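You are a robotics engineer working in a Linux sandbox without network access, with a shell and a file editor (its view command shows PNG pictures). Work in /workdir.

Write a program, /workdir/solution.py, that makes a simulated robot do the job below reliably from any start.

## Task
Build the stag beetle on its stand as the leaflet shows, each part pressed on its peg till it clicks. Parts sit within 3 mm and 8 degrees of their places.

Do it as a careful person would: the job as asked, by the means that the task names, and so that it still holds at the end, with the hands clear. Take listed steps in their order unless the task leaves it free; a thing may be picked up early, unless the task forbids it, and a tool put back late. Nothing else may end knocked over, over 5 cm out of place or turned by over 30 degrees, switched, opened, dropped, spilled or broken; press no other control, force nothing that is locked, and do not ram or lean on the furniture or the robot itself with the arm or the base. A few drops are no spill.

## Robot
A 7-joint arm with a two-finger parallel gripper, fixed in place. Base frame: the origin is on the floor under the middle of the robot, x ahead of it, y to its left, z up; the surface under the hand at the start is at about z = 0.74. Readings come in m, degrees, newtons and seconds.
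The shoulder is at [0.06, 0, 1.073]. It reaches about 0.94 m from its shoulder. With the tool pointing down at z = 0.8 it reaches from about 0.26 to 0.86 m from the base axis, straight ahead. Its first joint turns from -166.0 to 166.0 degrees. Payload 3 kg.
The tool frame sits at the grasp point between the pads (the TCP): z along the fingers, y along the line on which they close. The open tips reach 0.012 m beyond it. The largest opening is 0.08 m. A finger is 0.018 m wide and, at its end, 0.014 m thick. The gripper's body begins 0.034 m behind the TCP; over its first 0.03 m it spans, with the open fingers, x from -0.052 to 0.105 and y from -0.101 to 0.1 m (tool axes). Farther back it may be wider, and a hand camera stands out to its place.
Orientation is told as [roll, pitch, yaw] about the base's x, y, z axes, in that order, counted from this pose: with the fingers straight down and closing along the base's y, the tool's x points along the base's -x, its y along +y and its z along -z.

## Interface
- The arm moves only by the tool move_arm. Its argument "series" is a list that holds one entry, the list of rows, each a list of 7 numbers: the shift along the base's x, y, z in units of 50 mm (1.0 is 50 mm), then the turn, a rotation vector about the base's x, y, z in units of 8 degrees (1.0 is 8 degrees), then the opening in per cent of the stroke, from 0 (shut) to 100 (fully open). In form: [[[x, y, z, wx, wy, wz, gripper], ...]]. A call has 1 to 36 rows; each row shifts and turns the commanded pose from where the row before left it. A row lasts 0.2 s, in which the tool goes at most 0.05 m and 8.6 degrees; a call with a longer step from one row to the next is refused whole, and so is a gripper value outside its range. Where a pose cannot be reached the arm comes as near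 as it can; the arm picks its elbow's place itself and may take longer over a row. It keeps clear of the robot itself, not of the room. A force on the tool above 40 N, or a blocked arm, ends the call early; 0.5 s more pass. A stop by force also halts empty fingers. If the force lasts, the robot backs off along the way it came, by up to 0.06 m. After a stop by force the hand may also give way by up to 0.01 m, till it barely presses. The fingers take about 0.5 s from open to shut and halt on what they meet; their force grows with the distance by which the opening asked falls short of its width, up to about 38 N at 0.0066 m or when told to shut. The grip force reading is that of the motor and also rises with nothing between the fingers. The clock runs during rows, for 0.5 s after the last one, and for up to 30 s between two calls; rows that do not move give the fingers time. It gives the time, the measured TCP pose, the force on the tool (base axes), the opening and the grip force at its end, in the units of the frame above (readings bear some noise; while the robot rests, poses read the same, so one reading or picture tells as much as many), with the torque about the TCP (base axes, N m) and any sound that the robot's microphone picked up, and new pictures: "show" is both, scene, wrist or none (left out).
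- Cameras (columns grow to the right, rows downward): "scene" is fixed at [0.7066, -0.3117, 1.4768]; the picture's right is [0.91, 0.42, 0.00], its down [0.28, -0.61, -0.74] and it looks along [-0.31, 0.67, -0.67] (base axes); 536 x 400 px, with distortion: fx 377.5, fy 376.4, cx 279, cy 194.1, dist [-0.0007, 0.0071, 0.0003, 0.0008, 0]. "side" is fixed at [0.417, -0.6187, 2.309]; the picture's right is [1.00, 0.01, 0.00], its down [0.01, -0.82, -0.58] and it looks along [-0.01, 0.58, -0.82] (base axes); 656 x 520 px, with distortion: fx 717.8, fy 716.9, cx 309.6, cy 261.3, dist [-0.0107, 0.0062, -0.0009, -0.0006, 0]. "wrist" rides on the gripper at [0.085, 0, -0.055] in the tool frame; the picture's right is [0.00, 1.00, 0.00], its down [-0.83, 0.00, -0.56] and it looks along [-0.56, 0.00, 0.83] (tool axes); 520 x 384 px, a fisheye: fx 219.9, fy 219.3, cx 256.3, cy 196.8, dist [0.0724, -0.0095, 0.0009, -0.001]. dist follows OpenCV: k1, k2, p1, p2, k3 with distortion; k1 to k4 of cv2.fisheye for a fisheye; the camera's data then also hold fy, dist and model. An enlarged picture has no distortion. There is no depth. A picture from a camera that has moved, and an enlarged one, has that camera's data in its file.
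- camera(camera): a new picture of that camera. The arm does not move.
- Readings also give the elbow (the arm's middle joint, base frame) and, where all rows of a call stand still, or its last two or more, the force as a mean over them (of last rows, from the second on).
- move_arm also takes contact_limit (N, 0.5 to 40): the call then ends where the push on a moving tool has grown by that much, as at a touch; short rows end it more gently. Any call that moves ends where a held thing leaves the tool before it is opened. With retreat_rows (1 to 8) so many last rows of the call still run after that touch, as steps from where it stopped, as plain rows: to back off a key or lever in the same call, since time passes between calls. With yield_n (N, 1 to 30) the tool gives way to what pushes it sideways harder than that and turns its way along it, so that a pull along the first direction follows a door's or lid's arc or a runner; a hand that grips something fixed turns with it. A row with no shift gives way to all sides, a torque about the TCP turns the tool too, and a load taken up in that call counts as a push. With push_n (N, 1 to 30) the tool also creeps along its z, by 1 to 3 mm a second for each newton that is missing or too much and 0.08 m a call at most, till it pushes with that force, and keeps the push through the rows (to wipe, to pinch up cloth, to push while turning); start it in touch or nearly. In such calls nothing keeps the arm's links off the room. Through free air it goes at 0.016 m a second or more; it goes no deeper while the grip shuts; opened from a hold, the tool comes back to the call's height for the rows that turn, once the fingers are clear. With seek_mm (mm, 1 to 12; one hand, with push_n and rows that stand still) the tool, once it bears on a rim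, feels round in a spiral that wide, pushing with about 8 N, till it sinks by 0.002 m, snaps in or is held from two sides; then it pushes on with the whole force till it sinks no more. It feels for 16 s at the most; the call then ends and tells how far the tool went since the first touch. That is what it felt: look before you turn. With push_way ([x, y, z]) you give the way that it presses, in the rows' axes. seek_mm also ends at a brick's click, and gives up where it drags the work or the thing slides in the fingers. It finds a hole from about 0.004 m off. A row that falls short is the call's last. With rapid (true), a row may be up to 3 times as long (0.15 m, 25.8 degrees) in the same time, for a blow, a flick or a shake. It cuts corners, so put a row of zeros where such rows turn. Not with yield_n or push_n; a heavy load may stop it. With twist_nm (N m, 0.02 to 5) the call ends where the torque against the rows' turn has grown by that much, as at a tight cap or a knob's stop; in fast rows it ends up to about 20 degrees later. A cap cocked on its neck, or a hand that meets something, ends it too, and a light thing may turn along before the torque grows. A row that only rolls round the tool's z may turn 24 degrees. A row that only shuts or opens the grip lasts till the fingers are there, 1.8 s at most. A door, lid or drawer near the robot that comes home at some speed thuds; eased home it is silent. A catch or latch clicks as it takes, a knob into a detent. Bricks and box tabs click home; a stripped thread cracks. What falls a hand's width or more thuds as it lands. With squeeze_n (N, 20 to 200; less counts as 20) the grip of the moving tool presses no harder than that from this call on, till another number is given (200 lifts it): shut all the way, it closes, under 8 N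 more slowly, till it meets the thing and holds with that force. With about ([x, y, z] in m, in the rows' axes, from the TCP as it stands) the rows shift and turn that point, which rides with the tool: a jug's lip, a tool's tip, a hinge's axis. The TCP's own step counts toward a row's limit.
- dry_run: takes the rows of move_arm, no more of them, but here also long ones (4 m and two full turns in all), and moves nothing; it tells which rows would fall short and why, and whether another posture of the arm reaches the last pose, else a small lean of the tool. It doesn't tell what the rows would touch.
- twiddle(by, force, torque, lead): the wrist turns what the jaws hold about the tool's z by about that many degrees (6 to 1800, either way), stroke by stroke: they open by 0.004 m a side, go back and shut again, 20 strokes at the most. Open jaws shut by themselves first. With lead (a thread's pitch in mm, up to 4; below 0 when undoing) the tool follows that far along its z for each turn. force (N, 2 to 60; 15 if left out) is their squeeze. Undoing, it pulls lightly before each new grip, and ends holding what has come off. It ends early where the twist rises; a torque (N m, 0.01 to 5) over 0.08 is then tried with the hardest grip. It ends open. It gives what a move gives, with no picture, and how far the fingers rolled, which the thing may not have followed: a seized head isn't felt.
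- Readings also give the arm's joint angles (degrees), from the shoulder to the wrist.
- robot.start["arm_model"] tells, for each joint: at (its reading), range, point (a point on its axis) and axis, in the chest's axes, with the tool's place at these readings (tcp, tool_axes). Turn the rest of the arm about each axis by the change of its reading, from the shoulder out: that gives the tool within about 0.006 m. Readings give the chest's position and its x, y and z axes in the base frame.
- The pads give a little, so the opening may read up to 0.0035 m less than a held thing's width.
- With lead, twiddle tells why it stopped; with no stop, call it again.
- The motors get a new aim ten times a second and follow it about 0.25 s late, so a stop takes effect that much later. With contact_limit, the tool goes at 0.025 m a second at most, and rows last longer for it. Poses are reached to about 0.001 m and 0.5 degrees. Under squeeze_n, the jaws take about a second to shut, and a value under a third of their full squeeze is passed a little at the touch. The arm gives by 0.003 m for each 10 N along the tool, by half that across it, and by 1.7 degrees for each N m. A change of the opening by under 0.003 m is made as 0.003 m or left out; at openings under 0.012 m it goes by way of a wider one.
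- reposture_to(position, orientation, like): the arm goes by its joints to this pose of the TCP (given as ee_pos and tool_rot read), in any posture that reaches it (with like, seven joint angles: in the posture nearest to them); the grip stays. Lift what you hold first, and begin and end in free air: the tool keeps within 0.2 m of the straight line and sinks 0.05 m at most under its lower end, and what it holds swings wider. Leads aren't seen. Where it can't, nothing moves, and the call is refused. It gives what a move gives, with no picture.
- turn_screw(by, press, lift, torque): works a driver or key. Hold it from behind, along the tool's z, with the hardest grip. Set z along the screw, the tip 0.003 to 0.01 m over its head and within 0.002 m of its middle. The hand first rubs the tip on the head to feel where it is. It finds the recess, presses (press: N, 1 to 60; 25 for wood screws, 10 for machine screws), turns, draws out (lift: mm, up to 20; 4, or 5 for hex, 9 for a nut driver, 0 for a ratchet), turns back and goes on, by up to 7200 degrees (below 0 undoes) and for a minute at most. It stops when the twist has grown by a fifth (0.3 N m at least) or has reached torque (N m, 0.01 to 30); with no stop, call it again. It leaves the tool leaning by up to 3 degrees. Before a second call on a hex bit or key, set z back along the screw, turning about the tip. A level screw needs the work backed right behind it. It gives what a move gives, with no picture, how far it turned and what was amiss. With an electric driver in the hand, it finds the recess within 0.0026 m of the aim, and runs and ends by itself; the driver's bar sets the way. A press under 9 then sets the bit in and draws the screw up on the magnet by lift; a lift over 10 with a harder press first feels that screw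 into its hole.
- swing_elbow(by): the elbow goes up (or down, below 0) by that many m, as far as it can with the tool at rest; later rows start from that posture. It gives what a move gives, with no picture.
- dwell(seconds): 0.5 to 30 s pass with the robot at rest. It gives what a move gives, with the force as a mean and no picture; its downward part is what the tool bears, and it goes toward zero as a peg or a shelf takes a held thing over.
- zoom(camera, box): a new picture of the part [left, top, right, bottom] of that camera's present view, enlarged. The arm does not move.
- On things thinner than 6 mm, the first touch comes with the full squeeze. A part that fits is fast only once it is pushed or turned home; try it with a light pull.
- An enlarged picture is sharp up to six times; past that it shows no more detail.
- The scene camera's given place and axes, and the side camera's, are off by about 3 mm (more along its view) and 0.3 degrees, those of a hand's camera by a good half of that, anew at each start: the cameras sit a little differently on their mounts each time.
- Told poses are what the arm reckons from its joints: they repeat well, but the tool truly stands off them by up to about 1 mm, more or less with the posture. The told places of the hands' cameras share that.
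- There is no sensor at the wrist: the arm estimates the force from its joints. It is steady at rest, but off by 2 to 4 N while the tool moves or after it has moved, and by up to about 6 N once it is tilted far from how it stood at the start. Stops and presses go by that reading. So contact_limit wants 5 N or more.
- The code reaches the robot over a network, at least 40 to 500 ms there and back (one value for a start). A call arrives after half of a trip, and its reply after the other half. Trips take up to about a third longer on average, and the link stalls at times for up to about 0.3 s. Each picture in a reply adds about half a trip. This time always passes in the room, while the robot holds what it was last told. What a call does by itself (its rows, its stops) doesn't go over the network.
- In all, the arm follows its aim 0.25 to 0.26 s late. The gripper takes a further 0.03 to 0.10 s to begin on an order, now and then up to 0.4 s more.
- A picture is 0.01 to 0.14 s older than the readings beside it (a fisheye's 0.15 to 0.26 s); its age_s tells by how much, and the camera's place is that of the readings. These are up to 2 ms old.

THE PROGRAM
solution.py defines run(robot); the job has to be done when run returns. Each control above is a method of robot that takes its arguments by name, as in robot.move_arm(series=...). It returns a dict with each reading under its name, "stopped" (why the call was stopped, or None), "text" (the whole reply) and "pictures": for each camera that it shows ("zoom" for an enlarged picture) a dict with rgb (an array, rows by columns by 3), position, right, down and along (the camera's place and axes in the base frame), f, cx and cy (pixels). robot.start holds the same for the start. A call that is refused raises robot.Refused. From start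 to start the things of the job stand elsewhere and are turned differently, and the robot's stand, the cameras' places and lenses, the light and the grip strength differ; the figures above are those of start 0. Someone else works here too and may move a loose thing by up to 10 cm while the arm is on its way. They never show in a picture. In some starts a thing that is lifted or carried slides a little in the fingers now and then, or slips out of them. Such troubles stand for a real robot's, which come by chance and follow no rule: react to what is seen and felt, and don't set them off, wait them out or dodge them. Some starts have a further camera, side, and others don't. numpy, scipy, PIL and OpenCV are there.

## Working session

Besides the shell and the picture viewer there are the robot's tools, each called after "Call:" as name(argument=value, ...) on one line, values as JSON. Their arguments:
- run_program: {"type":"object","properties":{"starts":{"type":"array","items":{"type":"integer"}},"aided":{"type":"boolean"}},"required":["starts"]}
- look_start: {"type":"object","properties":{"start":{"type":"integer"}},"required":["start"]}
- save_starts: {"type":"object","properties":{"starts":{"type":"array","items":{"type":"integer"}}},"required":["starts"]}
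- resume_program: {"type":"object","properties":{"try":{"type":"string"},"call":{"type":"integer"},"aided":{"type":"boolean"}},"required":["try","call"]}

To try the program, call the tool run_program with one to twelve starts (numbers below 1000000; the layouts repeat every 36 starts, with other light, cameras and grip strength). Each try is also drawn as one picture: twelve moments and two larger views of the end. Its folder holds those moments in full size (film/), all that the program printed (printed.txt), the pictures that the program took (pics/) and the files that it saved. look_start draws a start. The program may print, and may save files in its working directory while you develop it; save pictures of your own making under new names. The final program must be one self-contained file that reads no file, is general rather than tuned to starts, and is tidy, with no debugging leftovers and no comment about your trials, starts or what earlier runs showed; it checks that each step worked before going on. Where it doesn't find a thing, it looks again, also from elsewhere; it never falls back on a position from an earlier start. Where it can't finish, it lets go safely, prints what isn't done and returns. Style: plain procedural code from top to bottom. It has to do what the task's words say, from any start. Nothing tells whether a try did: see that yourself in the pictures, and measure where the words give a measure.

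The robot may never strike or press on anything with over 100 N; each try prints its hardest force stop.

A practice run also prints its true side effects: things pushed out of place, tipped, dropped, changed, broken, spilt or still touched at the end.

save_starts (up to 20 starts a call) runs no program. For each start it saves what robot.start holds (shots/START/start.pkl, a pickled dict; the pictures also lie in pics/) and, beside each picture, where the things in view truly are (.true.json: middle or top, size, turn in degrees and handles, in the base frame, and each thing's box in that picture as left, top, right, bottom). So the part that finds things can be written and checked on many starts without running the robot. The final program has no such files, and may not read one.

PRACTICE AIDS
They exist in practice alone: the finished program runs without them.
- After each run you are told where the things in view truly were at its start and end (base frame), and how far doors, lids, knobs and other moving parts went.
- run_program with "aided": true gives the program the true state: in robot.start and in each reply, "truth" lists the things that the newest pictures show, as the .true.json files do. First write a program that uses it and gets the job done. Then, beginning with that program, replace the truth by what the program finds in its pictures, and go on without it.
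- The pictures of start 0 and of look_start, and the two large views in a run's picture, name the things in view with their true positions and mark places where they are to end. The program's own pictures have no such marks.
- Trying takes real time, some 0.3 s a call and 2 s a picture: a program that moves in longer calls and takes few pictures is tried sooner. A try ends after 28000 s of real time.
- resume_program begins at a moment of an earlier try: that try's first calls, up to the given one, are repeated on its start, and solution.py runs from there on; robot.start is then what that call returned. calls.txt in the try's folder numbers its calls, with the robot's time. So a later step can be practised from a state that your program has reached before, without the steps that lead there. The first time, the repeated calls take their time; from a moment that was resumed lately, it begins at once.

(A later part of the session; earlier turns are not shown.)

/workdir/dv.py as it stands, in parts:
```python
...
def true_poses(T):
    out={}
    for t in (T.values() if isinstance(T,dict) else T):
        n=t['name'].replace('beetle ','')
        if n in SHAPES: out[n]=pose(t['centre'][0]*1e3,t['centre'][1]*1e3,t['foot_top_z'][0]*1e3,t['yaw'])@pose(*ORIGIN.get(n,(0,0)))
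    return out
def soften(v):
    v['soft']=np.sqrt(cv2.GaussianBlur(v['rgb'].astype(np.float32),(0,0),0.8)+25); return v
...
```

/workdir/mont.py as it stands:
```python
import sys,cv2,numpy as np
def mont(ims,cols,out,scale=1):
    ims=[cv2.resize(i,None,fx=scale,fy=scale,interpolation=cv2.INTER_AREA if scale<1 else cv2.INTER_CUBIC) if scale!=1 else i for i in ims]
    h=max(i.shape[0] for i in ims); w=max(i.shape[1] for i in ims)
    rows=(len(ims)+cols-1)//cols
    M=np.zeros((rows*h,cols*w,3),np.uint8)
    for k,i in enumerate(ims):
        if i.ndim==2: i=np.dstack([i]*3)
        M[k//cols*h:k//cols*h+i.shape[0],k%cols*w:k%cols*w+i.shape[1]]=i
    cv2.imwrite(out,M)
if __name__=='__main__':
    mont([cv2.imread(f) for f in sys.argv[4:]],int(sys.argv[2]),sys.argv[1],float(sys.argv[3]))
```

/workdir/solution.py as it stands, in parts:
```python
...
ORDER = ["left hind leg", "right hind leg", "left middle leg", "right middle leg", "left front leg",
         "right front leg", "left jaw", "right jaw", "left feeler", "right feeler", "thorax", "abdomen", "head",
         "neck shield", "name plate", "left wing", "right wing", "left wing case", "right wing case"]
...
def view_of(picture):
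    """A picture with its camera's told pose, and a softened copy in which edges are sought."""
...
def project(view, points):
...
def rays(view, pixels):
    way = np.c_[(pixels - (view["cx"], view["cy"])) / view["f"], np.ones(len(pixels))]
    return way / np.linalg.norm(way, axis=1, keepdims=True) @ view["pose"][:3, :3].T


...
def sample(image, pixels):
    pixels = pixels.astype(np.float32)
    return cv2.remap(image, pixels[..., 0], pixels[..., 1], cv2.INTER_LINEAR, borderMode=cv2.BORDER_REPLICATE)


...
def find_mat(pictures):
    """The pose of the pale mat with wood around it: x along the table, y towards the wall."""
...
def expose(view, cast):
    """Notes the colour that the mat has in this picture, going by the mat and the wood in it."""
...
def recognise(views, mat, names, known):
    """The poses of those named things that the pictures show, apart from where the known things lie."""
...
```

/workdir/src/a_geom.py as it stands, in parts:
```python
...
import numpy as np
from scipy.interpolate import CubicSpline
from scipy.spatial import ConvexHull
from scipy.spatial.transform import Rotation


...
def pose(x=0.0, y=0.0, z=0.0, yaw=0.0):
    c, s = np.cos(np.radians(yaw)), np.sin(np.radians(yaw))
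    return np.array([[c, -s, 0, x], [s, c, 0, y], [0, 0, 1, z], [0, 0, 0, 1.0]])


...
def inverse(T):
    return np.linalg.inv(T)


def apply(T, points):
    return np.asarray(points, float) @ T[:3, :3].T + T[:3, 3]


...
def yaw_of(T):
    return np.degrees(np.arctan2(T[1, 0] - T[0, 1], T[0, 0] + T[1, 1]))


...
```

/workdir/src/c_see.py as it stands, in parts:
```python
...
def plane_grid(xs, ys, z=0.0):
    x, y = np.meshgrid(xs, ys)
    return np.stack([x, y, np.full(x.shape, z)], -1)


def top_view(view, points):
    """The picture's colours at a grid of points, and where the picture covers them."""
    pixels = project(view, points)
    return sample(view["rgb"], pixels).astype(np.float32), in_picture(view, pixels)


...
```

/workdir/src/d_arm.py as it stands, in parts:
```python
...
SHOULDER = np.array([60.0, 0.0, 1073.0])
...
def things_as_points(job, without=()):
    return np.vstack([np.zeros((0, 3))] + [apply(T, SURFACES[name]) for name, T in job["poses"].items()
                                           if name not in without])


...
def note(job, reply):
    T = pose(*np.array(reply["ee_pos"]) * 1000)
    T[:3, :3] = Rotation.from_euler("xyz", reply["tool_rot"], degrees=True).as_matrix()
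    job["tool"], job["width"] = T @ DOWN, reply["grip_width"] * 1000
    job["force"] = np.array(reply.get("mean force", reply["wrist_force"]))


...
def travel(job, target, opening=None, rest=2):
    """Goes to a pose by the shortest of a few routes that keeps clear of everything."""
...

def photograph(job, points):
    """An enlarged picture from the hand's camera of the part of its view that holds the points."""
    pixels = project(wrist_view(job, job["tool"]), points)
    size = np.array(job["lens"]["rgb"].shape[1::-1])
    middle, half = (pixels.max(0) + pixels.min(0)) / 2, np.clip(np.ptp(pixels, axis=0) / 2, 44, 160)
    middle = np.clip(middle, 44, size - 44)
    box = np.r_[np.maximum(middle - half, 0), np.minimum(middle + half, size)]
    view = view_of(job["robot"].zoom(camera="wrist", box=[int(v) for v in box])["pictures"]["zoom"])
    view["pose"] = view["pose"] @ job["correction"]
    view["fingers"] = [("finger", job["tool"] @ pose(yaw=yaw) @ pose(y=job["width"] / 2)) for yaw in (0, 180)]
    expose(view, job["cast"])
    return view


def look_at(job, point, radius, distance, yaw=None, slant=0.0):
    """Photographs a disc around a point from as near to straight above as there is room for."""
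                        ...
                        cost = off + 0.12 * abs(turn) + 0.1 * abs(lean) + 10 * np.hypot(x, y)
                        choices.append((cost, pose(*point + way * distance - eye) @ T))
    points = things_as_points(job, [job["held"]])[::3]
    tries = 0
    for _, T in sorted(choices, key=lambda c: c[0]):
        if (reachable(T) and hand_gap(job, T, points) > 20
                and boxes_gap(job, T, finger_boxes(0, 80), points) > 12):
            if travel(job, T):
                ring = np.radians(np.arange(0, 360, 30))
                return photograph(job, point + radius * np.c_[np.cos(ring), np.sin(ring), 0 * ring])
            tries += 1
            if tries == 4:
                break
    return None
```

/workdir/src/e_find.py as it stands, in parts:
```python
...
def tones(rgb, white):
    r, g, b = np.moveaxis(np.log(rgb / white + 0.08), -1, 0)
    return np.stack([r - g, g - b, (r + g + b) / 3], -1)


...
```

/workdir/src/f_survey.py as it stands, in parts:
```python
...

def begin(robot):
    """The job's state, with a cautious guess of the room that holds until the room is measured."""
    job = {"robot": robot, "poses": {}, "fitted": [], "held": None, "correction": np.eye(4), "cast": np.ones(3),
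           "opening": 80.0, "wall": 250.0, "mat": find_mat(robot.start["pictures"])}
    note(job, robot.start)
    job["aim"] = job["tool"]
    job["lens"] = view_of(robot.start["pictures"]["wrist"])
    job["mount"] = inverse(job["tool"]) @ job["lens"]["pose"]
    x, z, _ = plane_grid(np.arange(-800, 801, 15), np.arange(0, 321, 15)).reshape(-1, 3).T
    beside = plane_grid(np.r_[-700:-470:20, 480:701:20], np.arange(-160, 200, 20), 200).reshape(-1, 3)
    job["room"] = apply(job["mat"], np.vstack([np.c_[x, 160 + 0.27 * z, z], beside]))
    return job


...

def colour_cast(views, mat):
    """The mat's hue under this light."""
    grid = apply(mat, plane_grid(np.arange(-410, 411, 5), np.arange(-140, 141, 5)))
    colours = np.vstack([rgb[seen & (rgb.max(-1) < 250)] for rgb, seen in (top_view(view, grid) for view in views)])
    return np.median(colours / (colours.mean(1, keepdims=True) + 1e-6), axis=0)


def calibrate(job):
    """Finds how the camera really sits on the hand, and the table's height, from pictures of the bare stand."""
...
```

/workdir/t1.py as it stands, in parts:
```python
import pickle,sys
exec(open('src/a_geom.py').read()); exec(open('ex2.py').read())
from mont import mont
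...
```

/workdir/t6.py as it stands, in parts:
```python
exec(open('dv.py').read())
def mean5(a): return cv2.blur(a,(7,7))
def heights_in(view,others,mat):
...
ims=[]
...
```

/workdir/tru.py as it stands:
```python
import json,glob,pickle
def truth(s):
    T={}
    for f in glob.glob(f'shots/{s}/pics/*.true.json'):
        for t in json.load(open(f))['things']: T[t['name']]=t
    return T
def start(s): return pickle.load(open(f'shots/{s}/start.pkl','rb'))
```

View /workdir/v/a.png

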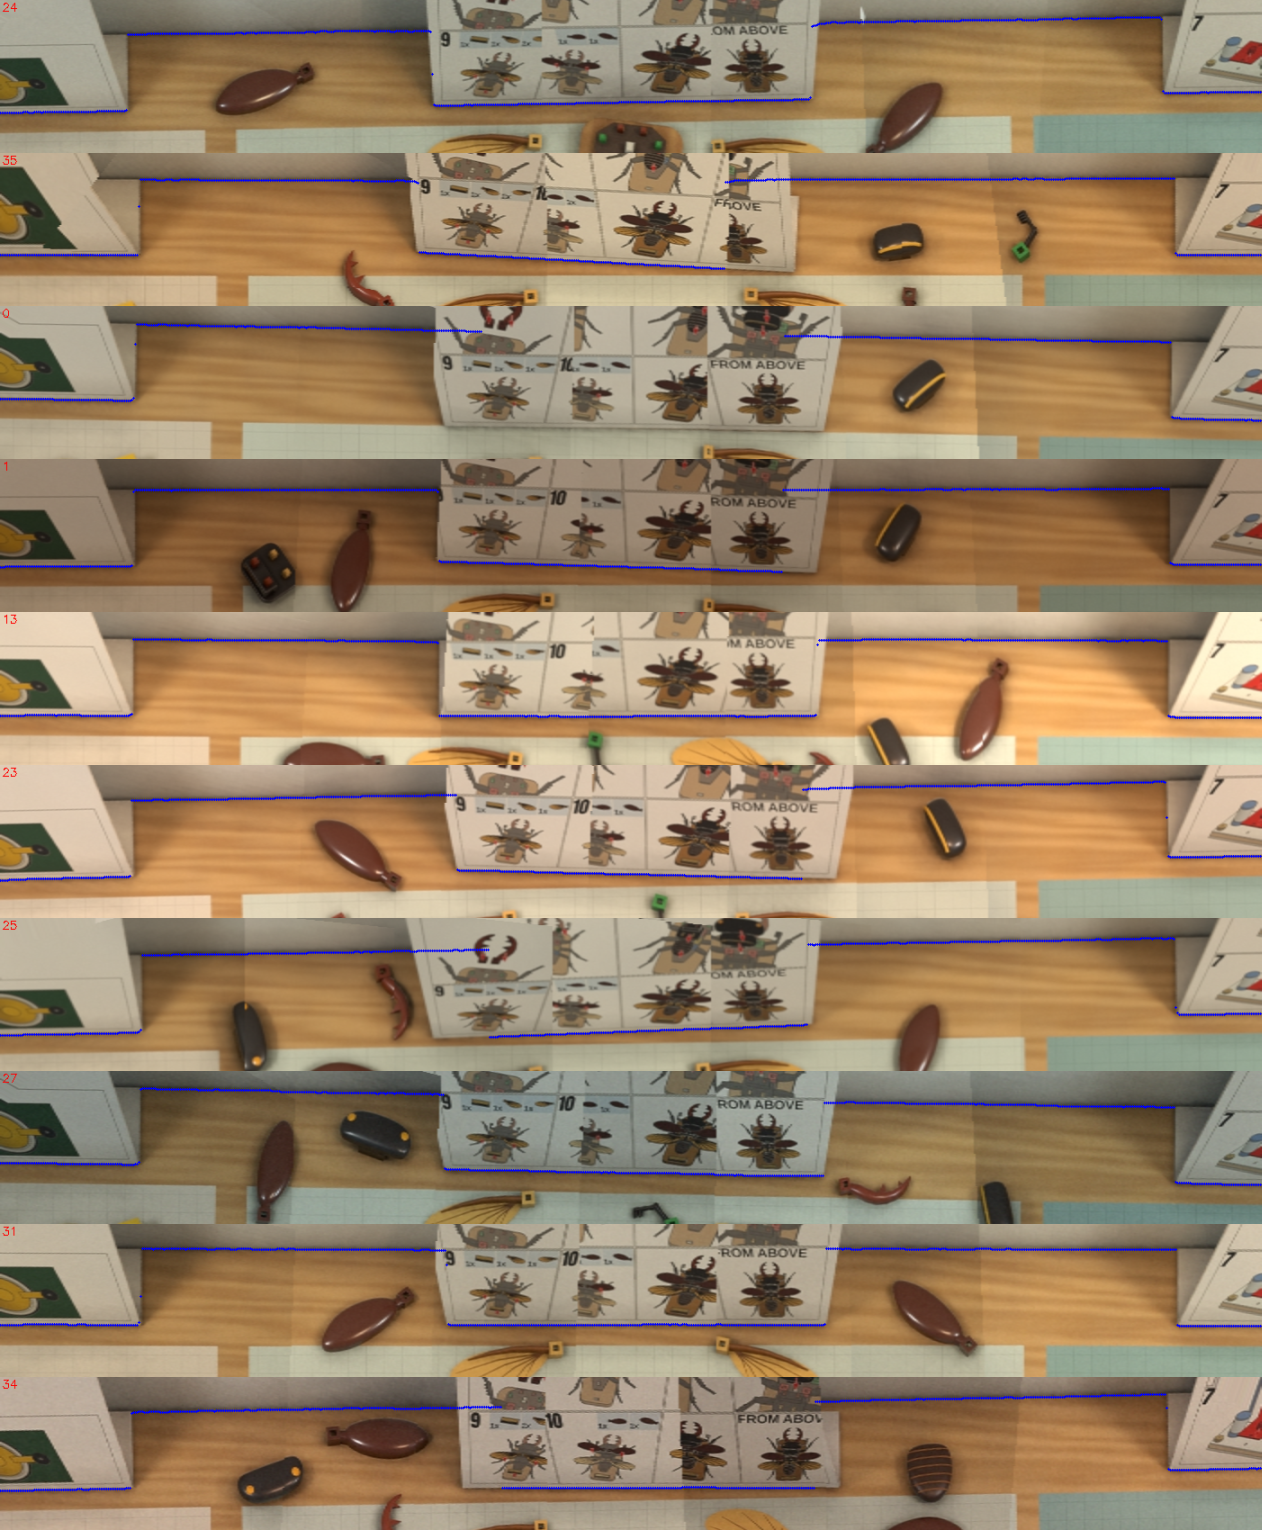

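```bash
cd /workdir && cat > t7.py <<'E'
exec(open('dv.py').read())
from scipy.ndimage import median_filter, grey_closing
from scipy.stats import theilslopes
src=open('t6.py').read(); exec(src[src.index('def mean5'):src.index('ims=[]')])
WALL=268
def back_strip(views,mat,xs,ys):
    grid=apply(mat,plane_grid(xs,ys)); wood=np.zeros(grid.shape[:2],bool); pale=~wood
    for v in views:
        rgb,seen=top_view(v,grid); t=tones(rgb,v['white'])
        warm=(t[...,0]>0.14)&(t[...,1]>0.15)
        wood|=seen&warm; pale&=~seen|(~warm&(t[...,2]>-0.8))
    return wood,pale
D=pickle.load(open('sv.pkl','rb')); ims=[]
for s,(mat,V,S) in D.items():
    xs,ys=np.arange(-700,701,4),np.arange(165,300,1.0)
    wood,_=back_strip(V,mat,xs,ys)
    edge=np.where(cv2.erode(wood.astype(np.uint8),np.ones((9,1)),anchor=(0,8))>0,ys[:,None],0).max(0)
    m=(edge>245)&(edge<295)&(abs(xs)>250)&(abs(xs)<530)
    b,a=theilslopes(edge[m],xs[m],method='joint')[:2]
    mat=mat@pose(0,a-WALL,0,np.degrees(b))
    ys=np.arange(165,WALL,1.0)
    _,pale=back_strip(V,mat,xs,ys); pale[-1]=True
    foot=grey_closing(median_filter(ys[pale.argmax(0)],3),21)
    grid=apply(mat,plane_grid(np.arange(-700,701),np.arange(130,300,1.0))); show=np.zeros(grid.shape,np.uint8); near=np.full(grid.shape[:2],1e9)
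    for v in V:
        rgb,seen=top_view(v,grid);d=np.linalg.norm(grid-v['pose'][:3,3],axis=-1)+1e8*~seen; show[d<near]=rgb[d<near]; near=np.minimum(near,d)
    im=show[::-1,:,::-1].copy()
    for x,f in zip(xs,foot): cv2.circle(im,(int(x+700),int(299-f)),1,(255,0,0),-1)
    cv2.putText(im,str(s),(2,12),0,.42,(0,0,255)); ims.append(im)
    for v in V: soften(v)
    C=[]
    for v in V[2:5]:
        pts,ok,z=heights_in(v,[o for o in V if o is not v and np.linalg.norm((o['pose']-v['pose'])[:3,3])<260],mat); C.append(apply(inverse(mat),pts[ok]))
    C=np.vstack(C); C=C[(abs(C[:,0])<170)&(C[:,1]>160)&(C[:,2]>15)][::5]
    own=xs[(abs(xs)<300)&(foot<230)]
    print(s,round(a),round(np.degrees(b),1),own.min(),own.max(),foot[abs(xs)<150].mean().round(),np.round(theilslopes(C[:,1]-np.interp(C[:,0],xs,foot),C[:,2],method='joint')[:2],2))
mont(ims,1,'v/a.png',0.7)
E
python3 t7.py
```

```text
24 270 1.0 -216 204 185.0 [ 0.15 -3.94]
35 270 0.1 -236 184 176.0 [ 0.16 -4.32]
0 269 -1.0 -208 208 175.0 [ 0.15 -8.22]
1 265 0.0 -212 204 189.0 [ 0.15 -7.09]
13 268 0.0 -212 204 187.0 [0.08 0.97]
23 270 1.0 -188 232 181.0 [ 0.14 -4.71]
25 267 0.9 -216 204 175.0 [ 0.15 -3.42]
27 270 -1.1 -208 208 190.0 [ 0.16 -7.34]
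31 271 0.0 -204 216 188.0 [ 0.12 -3.12]
34 270 1.0 -184 236 178.0 [ 0.14 -4.98]
```

View /workdir/v/a.png

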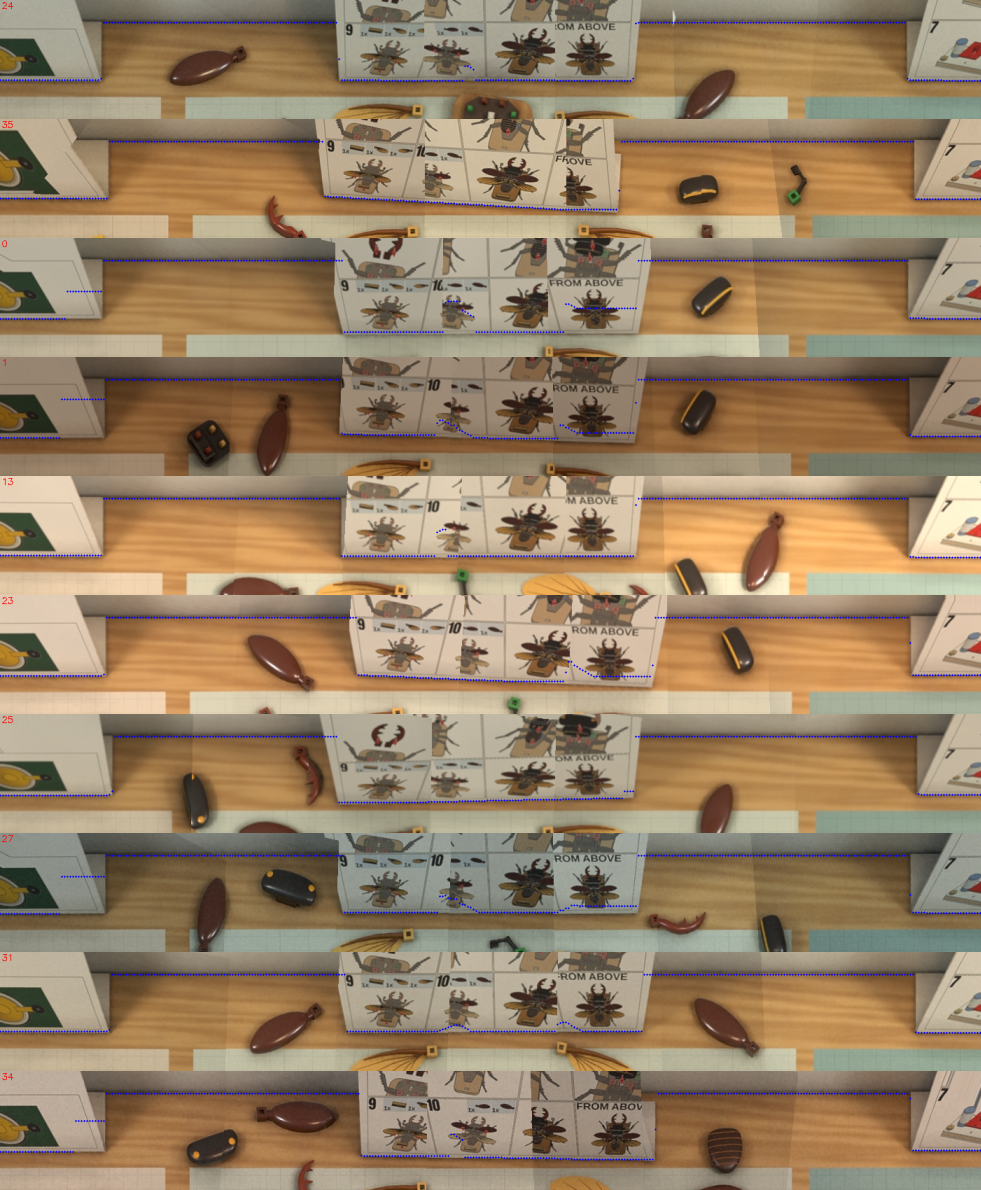

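```bash
cd /workdir
python3 - <<'E'
exec(open('dv.py').read())
M=pickle.load(open('mats.pkl','rb'))
for s in range(36):
    mat=M[s]
    if not (isinstance(mat,np.ndarray) and mat.shape==(4,4)): print(mat); break
    P=true_poses(tru.truth(s)); S=inverse(mat)@P['stand']
    far=max((np.hypot(T[0,3]-60,T[1,3]),n) for n,T in P.items())
    print(s,S[:2,3].round(),round(yaw_of(S)),'sh',apply(inverse(mat),SHOULDER)[:2].round(),'dist',round(np.hypot(P['stand'][0,3]-60,P['stand'][1,3])),round(far[0]),far[1],len(P))
E
```

```text
0 [-13. -35.] -2 sh [  53. -556.] dist 526 804 neck shield 16
1 [1. 4.] 3 sh [  76. -490.] dist 500 812 thorax 16
2 [ 12. -48.] -3 sh [  65. -556.] dist 512 873 left wing case 16
3 [-14. -33.] 1 sh [  82. -501.] dist 478 818 thorax 16
4 [ 12. -37.] -5 sh [  11. -502.] dist 465 806 left wing case 16
5 [-8.  4.] 3 sh [  28. -555.] dist 560 842 left wing case 16
6 [ 14. -48.] -4 sh [ -68. -561.] dist 519 846 name plate 16
7 [14.  5.] -1 sh [ 136. -442.] dist 463 764 left wing case 16
8 [  3. -21.] 0 sh [ 178. -484.] dist 495 814 left wing case 16
9 [ -1. -12.] -5 sh [ 166. -538.] dist 552 871 left wing case 16
10 [ 15. -35.] -7 sh [  65. -556.] dist 524 814 left wing case 16
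11 [-2. -8.] -5 sh [  53. -556.] dist 551 844 head 16
12 [ 10. -49.] 5 sh [  76. -442.] dist 399 668 head 16
13 [  3. -33.] 6 sh [ 172. -490.] dist 487 765 left wing case 16
14 [ 2. 17.] 1 sh [ 107. -460.] dist 488 685 head 16
15 [20.  8.] -4 sh [ 113. -556.] dist 572 823 left wing case 16
16 [-5. 32.] -5 sh [ 113. -562.] dist 606 846 left wing case 16
17 [ -2. -33.] -4 sh [  76. -549.] dist 521 801 left wing case 16
18 [-5. -6.] -2 sh [ 161. -460.] dist 484 854 head 16
19 [-22. -28.] -1 sh [ 155. -556.] dist 557 888 left wing case 16
20 [  0. -26.] 2 sh [ 124. -436.] dist 428 822 left jaw 16
21 [-4. -6.] -1 sh [  34. -561.] dist 556 804 left wing case 16
22 [-16. -37.] -6 sh [ 101. -502.] dist 480 823 head 16
23 [  8. -38.] 5 sh [ 178. -501.] dist 493 799 left wing case 16
24 [-10.  44.] -7 sh [  22. -555.] dist 600 858 left wing case 16
25 [ -4. -33.] 3 sh [-164. -561.] dist 551 802 left jaw 16
26 [ 15. -43.] -3 sh [ 136. -442.] dist 417 791 left wing case 16
27 [ -1. -24.] -4 sh [ 124. -507.] dist 498 835 left wing case 16
28 [ -3. -18.] 5 sh [ 130. -501.] dist 501 777 left wing case 16
29 [ 3. -9.] -3 sh [  82. -561.] dist 557 882 left wing case 16
30 [  4. -31.] 2 sh [  65. -556.] dist 529 821 left wing case 16
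31 [  6. -32.] -1 sh [ 130. -586.] dist 568 887 left wing case 16
32 [-22.  -3.] 2 sh [ 118. -592.] dist 605 923 left wing case 16
33 [  4. -47.] 6 sh [  88. -447.] dist 409 776 left wing case 16
34 [  3. -20.] -3 sh [-122. -507.] dist 502 833 abdomen 16
35 [ 22. -23.] 1 sh [ 130. -586.] dist 573 916 left wing case 16
```

```bash
cd /workdir && python3 - <<'E'
import re
s=open('src/f_survey.py').read()
head=s[:s.index('def begin')]
cal=s[s.index('def colour_cast'):]
new=head+'''WALL = 268.0


def leaflet(xs, foot):
    """Points on a tent-shaped leaflet whose front foot runs through the (xs, foot) of the mat's frame."""
    heights = np.arange(0, 301, 8)
    front = [(x, y + 0.145 * z, z) for x, y in zip(xs[::2], foot[::2]) for z in heights]
    ends = [(xs[k], y, z) for k in (0, -1) for z in heights for y in np.arange(foot[k] + 0.145 * z, WALL, 8)]
    return np.array(front + ends)


def begin(robot):
    """The job's state, with a cautious guess of the room that holds until the room is measured."""
    job = {"robot": robot, "poses": {}, "fitted": [], "held": None, "correction": np.eye(4), "cast": np.ones(3),
           "opening": 80.0, "wall": WALL - 18, "mat": find_mat(robot.start["pictures"])}
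    note(job, robot.start)
    job["aim"] = job["tool"]
    job["lens"] = view_of(robot.start["pictures"]["wrist"])
    job["mount"] = inverse(job["tool"]) @ job["lens"]["pose"]
    xs = np.arange(-800, 801, 8)
    beside = plane_grid(np.r_[-700:-470:20, 480:701:20], np.arange(-160, 200, 20), 200).reshape(-1, 3)
    job["room"] = apply(job["mat"], np.vstack([leaflet(xs, 0 * xs + 155), beside]))
    return job


def overview(job):
    """Pictures from high above all along the table, and of each end from two more places."""
    mat, views, ends = job["mat"], [], []
    side = np.sign(apply(inverse(mat), job["tool"][:3, 3])[0]) or 1
    for x in side * np.array([510, 350, 180, 0, -180, -350, -510]):
        view = look_at(job, apply(mat, (x, 35, 0)), 235, 400, yaw_of(mat) + 180)
        views += [view] if view else []
        if view and abs(x) > 500:
            ends.append([view])
            for shift in ((0, -75, 0), (-np.sign(x) * 65, 35, 0)):
                if travel(job, pose(*mat[:3, :3] @ shift) @ job["aim"]):
                    ends[-1].append(photograph(job, disc(apply(mat, (1.05 * x, -10, 30)), 175)))
    return views, ends


'''+cal+'''

def back_strip(views, mat, xs, ys):
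    """Where some picture shows bare wood behind the mat, and where all of them show paper."""
    grid = apply(mat, plane_grid(xs, ys))
    wood = np.zeros(grid.shape[:2], bool)
    paper = ~wood
    for view in views:
        rgb, seen = top_view(view, grid)
        t = tones(rgb, view["white"])
        warm = (t[..., 0] > 0.14) & (t[..., 1] > 0.15)
        wood |= seen & warm
        paper &= ~seen | (~warm & (t[..., 2] > -0.8))
    return wood, paper


def find_wall(job, views):
    """Squares the mat's frame up with the line along which the wood ends."""
    xs, ys = np.r_[-530:-250:4, 250:530:4], np.arange(220, 300)
    wood = cv2.erode(back_strip(views, job["mat"], xs, ys)[0].astype(np.uint8), np.ones((9, 1)), anchor=(0, 8))
    edge = (wood * ys[:, None]).max(0)
    found = abs(edge - WALL) < 25
    if min(found[xs < 0].sum(), found[xs > 0].sum()) > 15:
        slope, middle = theilslopes(edge[found], xs[found], method="joint")[:2]
        job["mat"] = job["mat"] @ pose(0, middle - WALL, 0, np.degrees(slope))
        job["wall"] = WALL - 2


def find_leaflets(views, mat):
    """Points on the leaflets that stand behind the mat."""
    xs, ys = np.arange(-720, 721, 4), np.arange(163, WALL)
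    paper = back_strip(views, mat, xs, ys)[1]
    paper[-1] = True
    foot = ndimage.median_filter(ys[paper.argmax(0)], 3)
    standing = ndimage.binary_closing(foot < WALL - 25, np.ones(9))
    runs = ndimage.label(ndimage.binary_opening(standing, np.ones(22)) | (abs(xs) < 170) | (abs(xs) > 640))[0]
    points = []
    for run, in ndimage.find_objects(runs):
        x, y = xs[run], foot[run]
        slope = np.clip(theilslopes(y, x)[0], -0.07, 0.07) if x[0] < 0 < x[-1] else 0
        x_wider = np.arange(x[0] - 4, x[-1] + 5, 4)
        points.append(leaflet(x_wider, min(np.percentile(y - slope * x, 25), 200) - 3 + slope * x_wider))
    return apply(mat, np.vstack(points))


def edge_points(view, others, table):
    """The places of the picture's edges, found by matching it with the others height by height."""
    pixels = plane_grid(*(np.arange(0, n, 2) for n in view["rgb"].shape[1::-1]))[..., :2]
    way, eye = rays(view, pixels.reshape(-1, 2)).reshape(*pixels.shape[:2], 3), view["pose"][:3, 3]
    corners, heights = ([0, 0, -1, -1], [0, -1, 0, -1]), np.arange(-8, 190, 2.0)

    def detail(image):
        return image - cv2.blur(image, (5, 5))

    def product(a, b):
        return cv2.blur((a * b).sum(-1), (5, 5))

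    own = detail(sample(view["soft"], pixels))
    scores = np.zeros((len(heights), *pixels.shape[:2]), np.float32)
    for score, z in zip(scores, heights):
        plane = eye + way[corners] * ((table + z - eye[2]) / way[corners][:, 2:])
        for other in others:
            warp = cv2.getPerspectiveTransform(np.float32(project(other, plane)), np.float32(pixels[corners] / 2))
            theirs = detail(cv2.warpPerspective(other["soft"], warp, pixels.shape[1::-1]))
            score += 2 * product(own, theirs) / (product(own, own) + product(theirs, theirs) + 0.05) / len(others)
    best, z = scores.max(0), heights[scores.argmax(0)]
    rival = np.where(abs(heights[:, None, None] - z) > 12, scores, -1).max(0)
    sure = (best > 0.6) & (best > rival + 0.08) & ((own * own).sum(-1) > 0.7 * product(own, own)) & (z > 6)
    return eye + way[sure] * ((table + z[sure] - eye[2]) / way[sure][:, 2])[:, None]


def find_neighbours(job, views):
    """Points on the things that stand beside the mat, filled in down to the table."""
    mat, parts = job["mat"], KDTree(things_as_points(job)[:, :2])
    clouds = [edge_points(view, [v for v in views if v is not view], mat[2, 3]) for view in views]
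    points = np.vstack(clouds)
    seen_by = sum(KDTree(cloud).query(points)[0] < 5 for cloud in clouds)
    x, y, _ = apply(inverse(mat), points).T
    points = points[(seen_by > 1) & (abs(x) > 440) & (abs(y) < 170) & (parts.query(points[:, :2])[0] > 7)]
    tops = np.unique((points / 3).round() * 3, axis=0)
    columns = np.vstack([tops - (0, 0, drop) for drop in range(0, 190, 9)])
    return np.unique(columns[columns[:, 2] > mat[2, 3]], axis=0)


def survey(job):
    """Finds the stand, the parts and what surrounds them. Tells whether the stand is there."""
    views, ends = overview(job)
    if not views:
        return False
    everything = views + [view for end in ends for view in end[1:]]
    job["cast"] = colour_cast(views, job["mat"])
    for view in everything:
        expose(view, job["cast"])
    job["poses"] = recognise(views, job["mat"], ["stand"], {})
    told = inverse(job["correction"])
    if not job["poses"] or not calibrate(job):
        return False
    for view in everything:
        view["pose"] = view["pose"] @ told @ job["correction"]
    find_wall(job, views)
    job["poses"].update(recognise(views, job["mat"], ORDER, job["poses"]))
    job["room"] = np.vstack([find_leaflets(views, job["mat"])]
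                            + [find_neighbours(job, end) for end in ends if len(end) > 1])
    return True
'''
open('src/f_survey.py','w').write(new)
s=open('src/a_geom.py').read()
s=s.replace('''from scipy.interpolate import CubicSpline
from scipy.spatial import ConvexHull
from scipy.spatial.transform import Rotation
''','''from scipy import ndimage
from scipy.interpolate import CubicSpline
from scipy.spatial import ConvexHull, KDTree
from scipy.spatial.transform import Rotation
from scipy.stats import theilslopes
''')
open('src/a_geom.py','w').write(s)
s=open('src/d_arm.py').read()
s=s.replace('''                ring = np.radians(np.arange(0, 360, 30))
                return photograph(job, point + radius * np.c_[np.cos(ring), np.sin(ring), 0 * ring])
''','''                return photograph(job, disc(point, radius))
''').replace('''def photograph(job, points):''','''def disc(middle, radius):
    ring = np.radians(np.arange(0, 360, 30))
    return middle + radius * np.c_[np.cos(ring), np.sin(ring), 0 * ring]


def photograph(job, points):''')
open('src/d_arm.py','w').write(s)
E
cat > ex5.py <<'E'
import pickle
def run(robot):
    job=begin(robot); keep={}
    global overview
    ov=overview
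    def overview(job):
        keep['v']=ov(job); return keep['v']
    ok=survey(job)
    print(ok,len(job["poses"]),len(job["room"]),[len(e) for e in keep['v'][1]])
    if robot.start['ee_pos'][0]>-9:
        r=robot.dry_run(series=[[[0,0,-1,0,0,0,100],[20,0,0,0,0,0,100],[-20,0,0,0,0,20,100],[0,0,0,0,0,20,100]]]); open('dry.txt','w').write(repr(r))
    for v in keep['v'][0]+[v for e in keep['v'][1] for v in e]: v.pop('soft',0)
    job.pop('robot'); pickle.dump((job,keep['v']),open("log.pkl","wb"))
E
cat src/[a-f]_*.py ex5.py > solution.py; python3 -c "exec(open('solution.py').read())"
```

```text
(no output)
```

Call:
run_program(starts=[35,32,16,24,19,14], aided=true)

```text
start 35: the program ran to its end; ended at 72 s after 31 calls; force stops 0; side effects: none; picture: runs/016_start35/film.png
truly, at the start (base frame, m): beetle stand middle [0.623, 0.108, 0.762], turned -89.0 degrees; beetle abdomen middle [0.619, -0.229, 0.751], turned -128.0 degrees; beetle thorax middle [0.613, 0.488, 0.759], turned -160.0 degrees; neck shield middle [0.84, -0.168, 0.754], turned -82.0 degrees; beetle head middle [0.547, 0.607, 0.752], turned -8.0 degrees; name plate middle [0.535, -0.287, 0.747], turned -52.0 degrees; left front leg middle [0.669, 0.275, 0.746], turned -88.0 degrees; left middle leg middle [0.545, 0.379, 0.746], turned -87.0 degrees; left hind leg middle [0.54, 0.275, 0.746], turned -120.0 degrees; left jaw middle [0.798, 0.427, 0.746], turned -61.0 degrees; left feeler middle [0.676, 0.379, 0.746], turned -98.0 degrees; left wing middle [0.763, 0.297, 0.745], turned -87.0 degrees; left wing case middle [0.738, 0.554, 0.748], turned 88.0 degrees; right front leg middle [0.677, -0.023, 0.746], turned -178.0 degrees; right middle leg middle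 [0.576, -0.11, 0.746], turned -81.0 degrees; right hind leg middle [0.542, -0.031, 0.746], turned -54.0 degrees
truly, at the end (base frame, m): beetle stand middle [0.623, 0.108, 0.762], turned -89.0 degrees; beetle abdomen middle [0.619, -0.229, 0.751], turned -128.0 degrees; beetle thorax middle [0.613, 0.488, 0.759], turned -160.0 degrees; neck shield middle [0.84, -0.168, 0.754], turned -82.0 degrees; beetle head middle [0.547, 0.607, 0.752], turned -8.0 degrees; name plate middle [0.535, -0.287, 0.747], turned -52.0 degrees; left front leg middle [0.669, 0.275, 0.746], turned -88.0 degrees; left middle leg middle [0.545, 0.379, 0.746], turned -87.0 degrees; left hind leg middle [0.54, 0.275, 0.746], turned -120.0 degrees; left jaw middle [0.798, 0.427, 0.746], turned -61.0 degrees; left feeler middle [0.676, 0.379, 0.746], turned -98.0 degrees; left wing middle [0.763, 0.297, 0.745], turned -87.0 degrees; left wing case middle [0.738, 0.554, 0.748], turned 88.0 degrees; right front leg middle [0.677, -0.023, 0.746], turned -178.0 degrees; right middle leg middle [0.576, -0.11, 0.746], turned -81.0 degrees; right hind leg middle [0.542, -0.031, 0.746], turned -54.0 degrees
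True 19 23908 [3, 3]

start 32: the program ran to its end; ended at 64 s after 31 calls; force stops 0; side effects: none; picture: runs/016_start32/film.png
truly, at the start (base frame, m): beetle stand middle [0.649, 0.14, 0.762], turned -88.0 degrees; beetle abdomen middle [0.618, -0.247, 0.751], turned -91.0 degrees; beetle thorax middle [0.532, 0.493, 0.759], turned -62.0 degrees; neck shield middle [0.814, -0.297, 0.754], turned -179.0 degrees; beetle head middle [0.635, 0.538, 0.752], turned -25.0 degrees; name plate middle [0.569, -0.313, 0.747], turned -17.0 degrees; left front leg middle [0.669, 0.272, 0.746], turned -86.0 degrees; left middle leg middle [0.583, 0.386, 0.746], turned -92.0 degrees; left hind leg middle [0.54, 0.275, 0.746], turned -120.0 degrees; left jaw middle [0.672, 0.356, 0.746], turned -93.0 degrees; left feeler middle [0.69, 0.446, 0.746], turned -94.0 degrees; left wing middle [0.762, 0.316, 0.745], turned -98.0 degrees; left wing case middle [0.807, 0.453, 0.748], turned 29.0 degrees; right front leg middle [0.67, -0.006, 0.746], turned -87.0 degrees; right middle leg middle [0.812, -0.187, 0.746], turned 22.0 degrees; right hind leg middle [0.545, -0.02, 0.746], turned -156.0 degrees
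truly, at the end (base frame, m): beetle stand middle [0.649, 0.14, 0.762], turned -88.0 degrees; beetle abdomen middle [0.618, -0.247, 0.751], turned -91.0 degrees; beetle thorax middle [0.532, 0.493, 0.759], turned -62.0 degrees; neck shield middle [0.814, -0.297, 0.754], turned -179.0 degrees; beetle head middle [0.635, 0.538, 0.752], turned -25.0 degrees; name plate middle [0.569, -0.313, 0.747], turned -17.0 degrees; left front leg middle [0.669, 0.272, 0.746], turned -86.0 degrees; left middle leg middle [0.583, 0.386, 0.746], turned -92.0 degrees; left hind leg middle [0.54, 0.275, 0.746], turned -120.0 degrees; left jaw middle [0.672, 0.356, 0.746], turned -93.0 degrees; left feeler middle [0.69, 0.446, 0.746], turned -94.0 degrees; left wing middle [0.762, 0.316, 0.745], turned -98.0 degrees; left wing case middle [0.807, 0.453, 0.748], turned 29.0 degrees; right front leg middle [0.67, -0.006, 0.746], turned -87.0 degrees; right middle leg middle [0.812, -0.187, 0.746], turned 22.0 degrees; right hind leg middle [0.545, -0.02, 0.746], turned -156.0 degrees
True 20 22059 [3, 3]

start 16: the program ran to its end; ended at 68 s after 31 calls; force stops 0; side effects: none; picture: runs/016_start16/film.png
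truly, at the start (base frame, m): beetle stand middle [0.388, 0.51, 0.762], turned -49.0 degrees; beetle abdomen middle [0.605, 0.174, 0.751], turned 163.0 degrees; beetle thorax middle [0.059, 0.659, 0.759], turned -39.0 degrees; neck shield middle [0.701, 0.225, 0.754], turned 17.0 degrees; beetle head middle [0.094, 0.743, 0.752], turned -75.0 degrees; name plate middle [0.533, 0.101, 0.747], turned -48.0 degrees; left front leg middle [0.28, 0.58, 0.746], turned -37.0 degrees; left middle leg middle [0.146, 0.572, 0.746], turned -55.0 degrees; left hind leg middle [0.187, 0.506, 0.746], turned -75.0 degrees; left jaw middle [0.229, 0.644, 0.746], turned -52.0 degrees; left feeler middle [0.174, 0.681, 0.746], turned -72.0 degrees; left wing middle [0.344, 0.673, 0.745], turned -41.0 degrees; left wing case middle [0.223, 0.786, 0.748], turned 120.0 degrees; right front leg middle [0.503, 0.381, 0.746], turned -52.0 degrees; right middle leg middle [0.471, 0.224, 0.746], turned -22.0 degrees; right hind leg middle [0.405, 0.295, 0.746], turned -9.0 degrees
truly, at the end (base frame, m): beetle stand middle [0.388, 0.51, 0.762], turned -49.0 degrees; beetle abdomen middle [0.605, 0.174, 0.751], turned 163.0 degrees; beetle thorax middle [0.059, 0.659, 0.759], turned -39.0 degrees; neck shield middle [0.701, 0.225, 0.754], turned 17.0 degrees; beetle head middle [0.094, 0.743, 0.752], turned -75.0 degrees; name plate middle [0.533, 0.101, 0.747], turned -48.0 degrees; left front leg middle [0.28, 0.58, 0.746], turned -37.0 degrees; left middle leg middle [0.146, 0.572, 0.746], turned -55.0 degrees; left hind leg middle [0.187, 0.506, 0.746], turned -75.0 degrees; left jaw middle [0.229, 0.644, 0.746], turned -52.0 degrees; left feeler middle [0.174, 0.681, 0.746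], turned -72.0 degrees; left wing middle [0.344, 0.673, 0.745], turned -41.0 degrees; left wing case middle [0.223, 0.786, 0.748], turned 120.0 degrees; right front leg middle [0.503, 0.381, 0.746], turned -52.0 degrees; right middle leg middle [0.471, 0.224, 0.746], turned -22.0 degrees; right hind leg middle [0.405, 0.295, 0.746], turned -9.0 degrees
True 20 20450 [3, 3]

start 24: the program ran to its end; ended at 64 s after 31 calls; force stops 0; side effects: none; picture: runs/016_start24/film.png
truly, at the start (base frame, m): beetle stand middle [0.469, 0.439, 0.762], turned -53.0 degrees; beetle abdomen middle [0.639, 0.104, 0.751], turned -30.0 degrees; beetle thorax middle [0.042, 0.654, 0.759], turned -103.0 degrees; neck shield middle [0.748, 0.152, 0.754], turned 105.0 degrees; beetle head middle [0.162, 0.628, 0.752], turned 128.0 degrees; name plate middle [0.664, 0.022, 0.747], turned 28.0 degrees; left front leg middle [0.352, 0.519, 0.746], turned -26.0 degrees; left middle leg middle [0.214, 0.525, 0.746], turned -46.0 degrees; left hind leg middle [0.296, 0.365, 0.746], turned -135.0 degrees; left jaw middle [0.164, 0.466, 0.746], turned 54.0 degrees; left feeler middle [0.332, 0.677, 0.746], turned -18.0 degrees; left wing middle [0.42, 0.606, 0.745], turned -50.0 degrees; left wing case middle [0.303, 0.834, 0.748], turned -19.0 degrees; right front leg middle [0.545, 0.32, 0.746], turned -47.0 degrees; right middle leg middle [0.568, 0.181, 0.746], turned -41.0 degrees; right hind leg middle [0.375, 0.244, 0.746], turned -2.0 degrees
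truly, at the end (base frame, m): beetle stand middle [0.469, 0.439, 0.762], turned -53.0 degrees; beetle abdomen middle [0.639, 0.104, 0.751], turned -30.0 degrees; beetle thorax middle [0.042, 0.654, 0.759], turned -103.0 degrees; neck shield middle [0.748, 0.152, 0.754], turned 105.0 degrees; beetle head middle [0.162, 0.628, 0.752], turned 128.0 degrees; name plate middle [0.664, 0.022, 0.747], turned 28.0 degrees; left front leg middle [0.352, 0.519, 0.746], turned -26.0 degrees; left middle leg middle [0.214, 0.525, 0.746], turned -46.0 degrees; left hind leg middle [0.296, 0.365, 0.746], turned -135.0 degrees; left jaw middle [0.164, 0.466, 0.746], turned 54.0 degrees; left feeler middle [0.332, 0.677, 0.746], turned -18.0 degrees; left wing middle [0.42, 0.606, 0.745], turned -50.0 degrees; left wing case middle [0.303, 0.834, 0.748], turned -19.0 degrees; right front leg middle [0.545, 0.32, 0.746], turned -47.0 degrees; right middle leg middle [0.568, 0.181, 0.746], turned -41.0 degrees; right hind leg middle [0.375, 0.244, 0.746], turned -2.0 degrees
True 20 20711 [3, 3]

start 19: the program ran to its end; ended at 62 s after 31 calls; force stops 0; side effects: none; picture: runs/016_start19/film.png
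truly, at the start (base frame, m): beetle stand middle [0.3, 0.503, 0.762], turned -45.0 degrees; beetle abdomen middle [0.566, 0.319, 0.751], turned -71.0 degrees; beetle thorax middle [-0.038, 0.695, 0.759], turned -26.0 degrees; neck shield middle [0.627, 0.387, 0.754], turned -2.0 degrees; beetle head middle [0.081, 0.82, 0.752], turned 133.0 degrees; name plate middle [0.602, 0.174, 0.747], turned 45.0 degrees; left front leg middle [0.242, 0.619, 0.746], turned -40.0 degrees; left middle leg middle [0.058, 0.617, 0.746], turned -50.0 degrees; left hind leg middle [0.152, 0.541, 0.746], turned -75.0 degrees; left jaw middle [0.19, 0.691, 0.746], turned -43.0 degrees; left feeler middle [0.147, 0.749, 0.746], turned -39.0 degrees; left wing middle [0.304, 0.699, 0.745], turned -41.0 degrees; left wing case middle [0.205, 0.837, 0.748], turned 49.0 degrees; right front leg middle [0.439, 0.426, 0.746], turned -47.0 degrees; right middle leg middle [0.495, 0.257, 0.746], turned -35.0 degrees; right hind leg middle [0.371, 0.326, 0.746], turned -12.0 degrees
truly, at the end (base frame, m): beetle stand middle [0.3, 0.503, 0.762], turned -45.0 degrees; beetle abdomen middle [0.566, 0.319, 0.751], turned -71.0 degrees; beetle thorax middle [-0.038, 0.695, 0.759], turned -26.0 degrees; neck shield middle [0.627, 0.387, 0.754], turned -2.0 degrees; beetle head middle [0.081, 0.82, 0.752], turned 133.0 degrees; name plate middle [0.602, 0.174, 0.747], turned 45.0 degrees; left front leg middle [0.242, 0.619, 0.746], turned -40.0 degrees; left middle leg middle [0.058, 0.617, 0.746], turned -50.0 degrees; left hind leg middle [0.152, 0.541, 0.746], turned -75.0 degrees; left jaw middle [0.19, 0.691, 0.746], turned -43.0 degrees; left feeler middle [0.147, 0.749, 0.746],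 turned -39.0 degrees; left wing middle [0.304, 0.699, 0.745], turned -41.0 degrees; left wing case middle [0.205, 0.837, 0.748], turned 49.0 degrees; right front leg middle [0.439, 0.426, 0.746], turned -47.0 degrees; right middle leg middle [0.495, 0.257, 0.746], turned -35.0 degrees; right hind leg middle [0.371, 0.326, 0.746], turned -12.0 degrees
True 20 23535 [3, 3]

start 14: the program ran to its end; ended at 73 s after 31 calls; force stops 0; side effects: none; picture: runs/016_start14/film.png
truly, at the start (base frame, m): beetle stand middle [0.316, 0.416, 0.762], turned -43.0 degrees; beetle abdomen middle [0.496, 0.074, 0.751], turned -28.0 degrees; beetle thorax middle [-0.027, 0.581, 0.759], turned 132.0 degrees; neck shield middle [0.649, 0.335, 0.754], turned 142.0 degrees; beetle head middle [0.033, 0.681, 0.752], turned -110.0 degrees; name plate middle [0.552, 0.029, 0.747], turned 13.0 degrees; left front leg middle [0.225, 0.497, 0.746], turned -38.0 degrees; left middle leg middle [0.093, 0.49, 0.746], turned -47.0 degrees; left hind leg middle [0.117, 0.435, 0.746], turned -75.0 degrees; left jaw middle [0.157, 0.575, 0.746], turned -46.0 degrees; left feeler middle [0.102, 0.612, 0.746], turned -39.0 degrees; left wing middle [0.272, 0.59, 0.745], turned -43.0 degrees; left wing case middle [0.183, 0.711, 0.748], turned -71.0 degrees; right front leg middle [0.393, 0.316, 0.746], turned -47.0 degrees; right middle leg middle [0.444, 0.149, 0.746], turned 47.0 degrees; right hind leg middle [0.334, 0.208, 0.746], turned 82.0 degrees
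truly, at the end (base frame, m): beetle stand middle [0.316, 0.416, 0.762], turned -43.0 degrees; beetle abdomen middle [0.496, 0.074, 0.751], turned -28.0 degrees; beetle thorax middle [-0.027, 0.581, 0.759], turned 132.0 degrees; neck shield middle [0.649, 0.335, 0.754], turned 142.0 degrees; beetle head middle [0.033, 0.681, 0.752], turned -110.0 degrees; name plate middle [0.552, 0.029, 0.747], turned 13.0 degrees; left front leg middle [0.225, 0.497, 0.746], turned -38.0 degrees; left middle leg middle [0.093, 0.49, 0.746], turned -47.0 degrees; left hind leg middle [0.117, 0.435, 0.746], turned -75.0 degrees; left jaw middle [0.157, 0.575, 0.746], turned -46.0 degrees; left feeler middle [0.102, 0.612, 0.746], turned -39.0 degrees; left wing middle [0.272, 0.59, 0.745], turned -43.0 degrees; left wing case middle [0.183, 0.711, 0.748], turned -71.0 degrees; right front leg middle [0.393, 0.316, 0.746], turned -47.0 degrees; right middle leg middle [0.444, 0.149, 0.746], turned 47.0 degrees; right hind leg middle [0.334, 0.208, 0.746], turned 82.0 degrees
True 20 21294 [3, 3]
```

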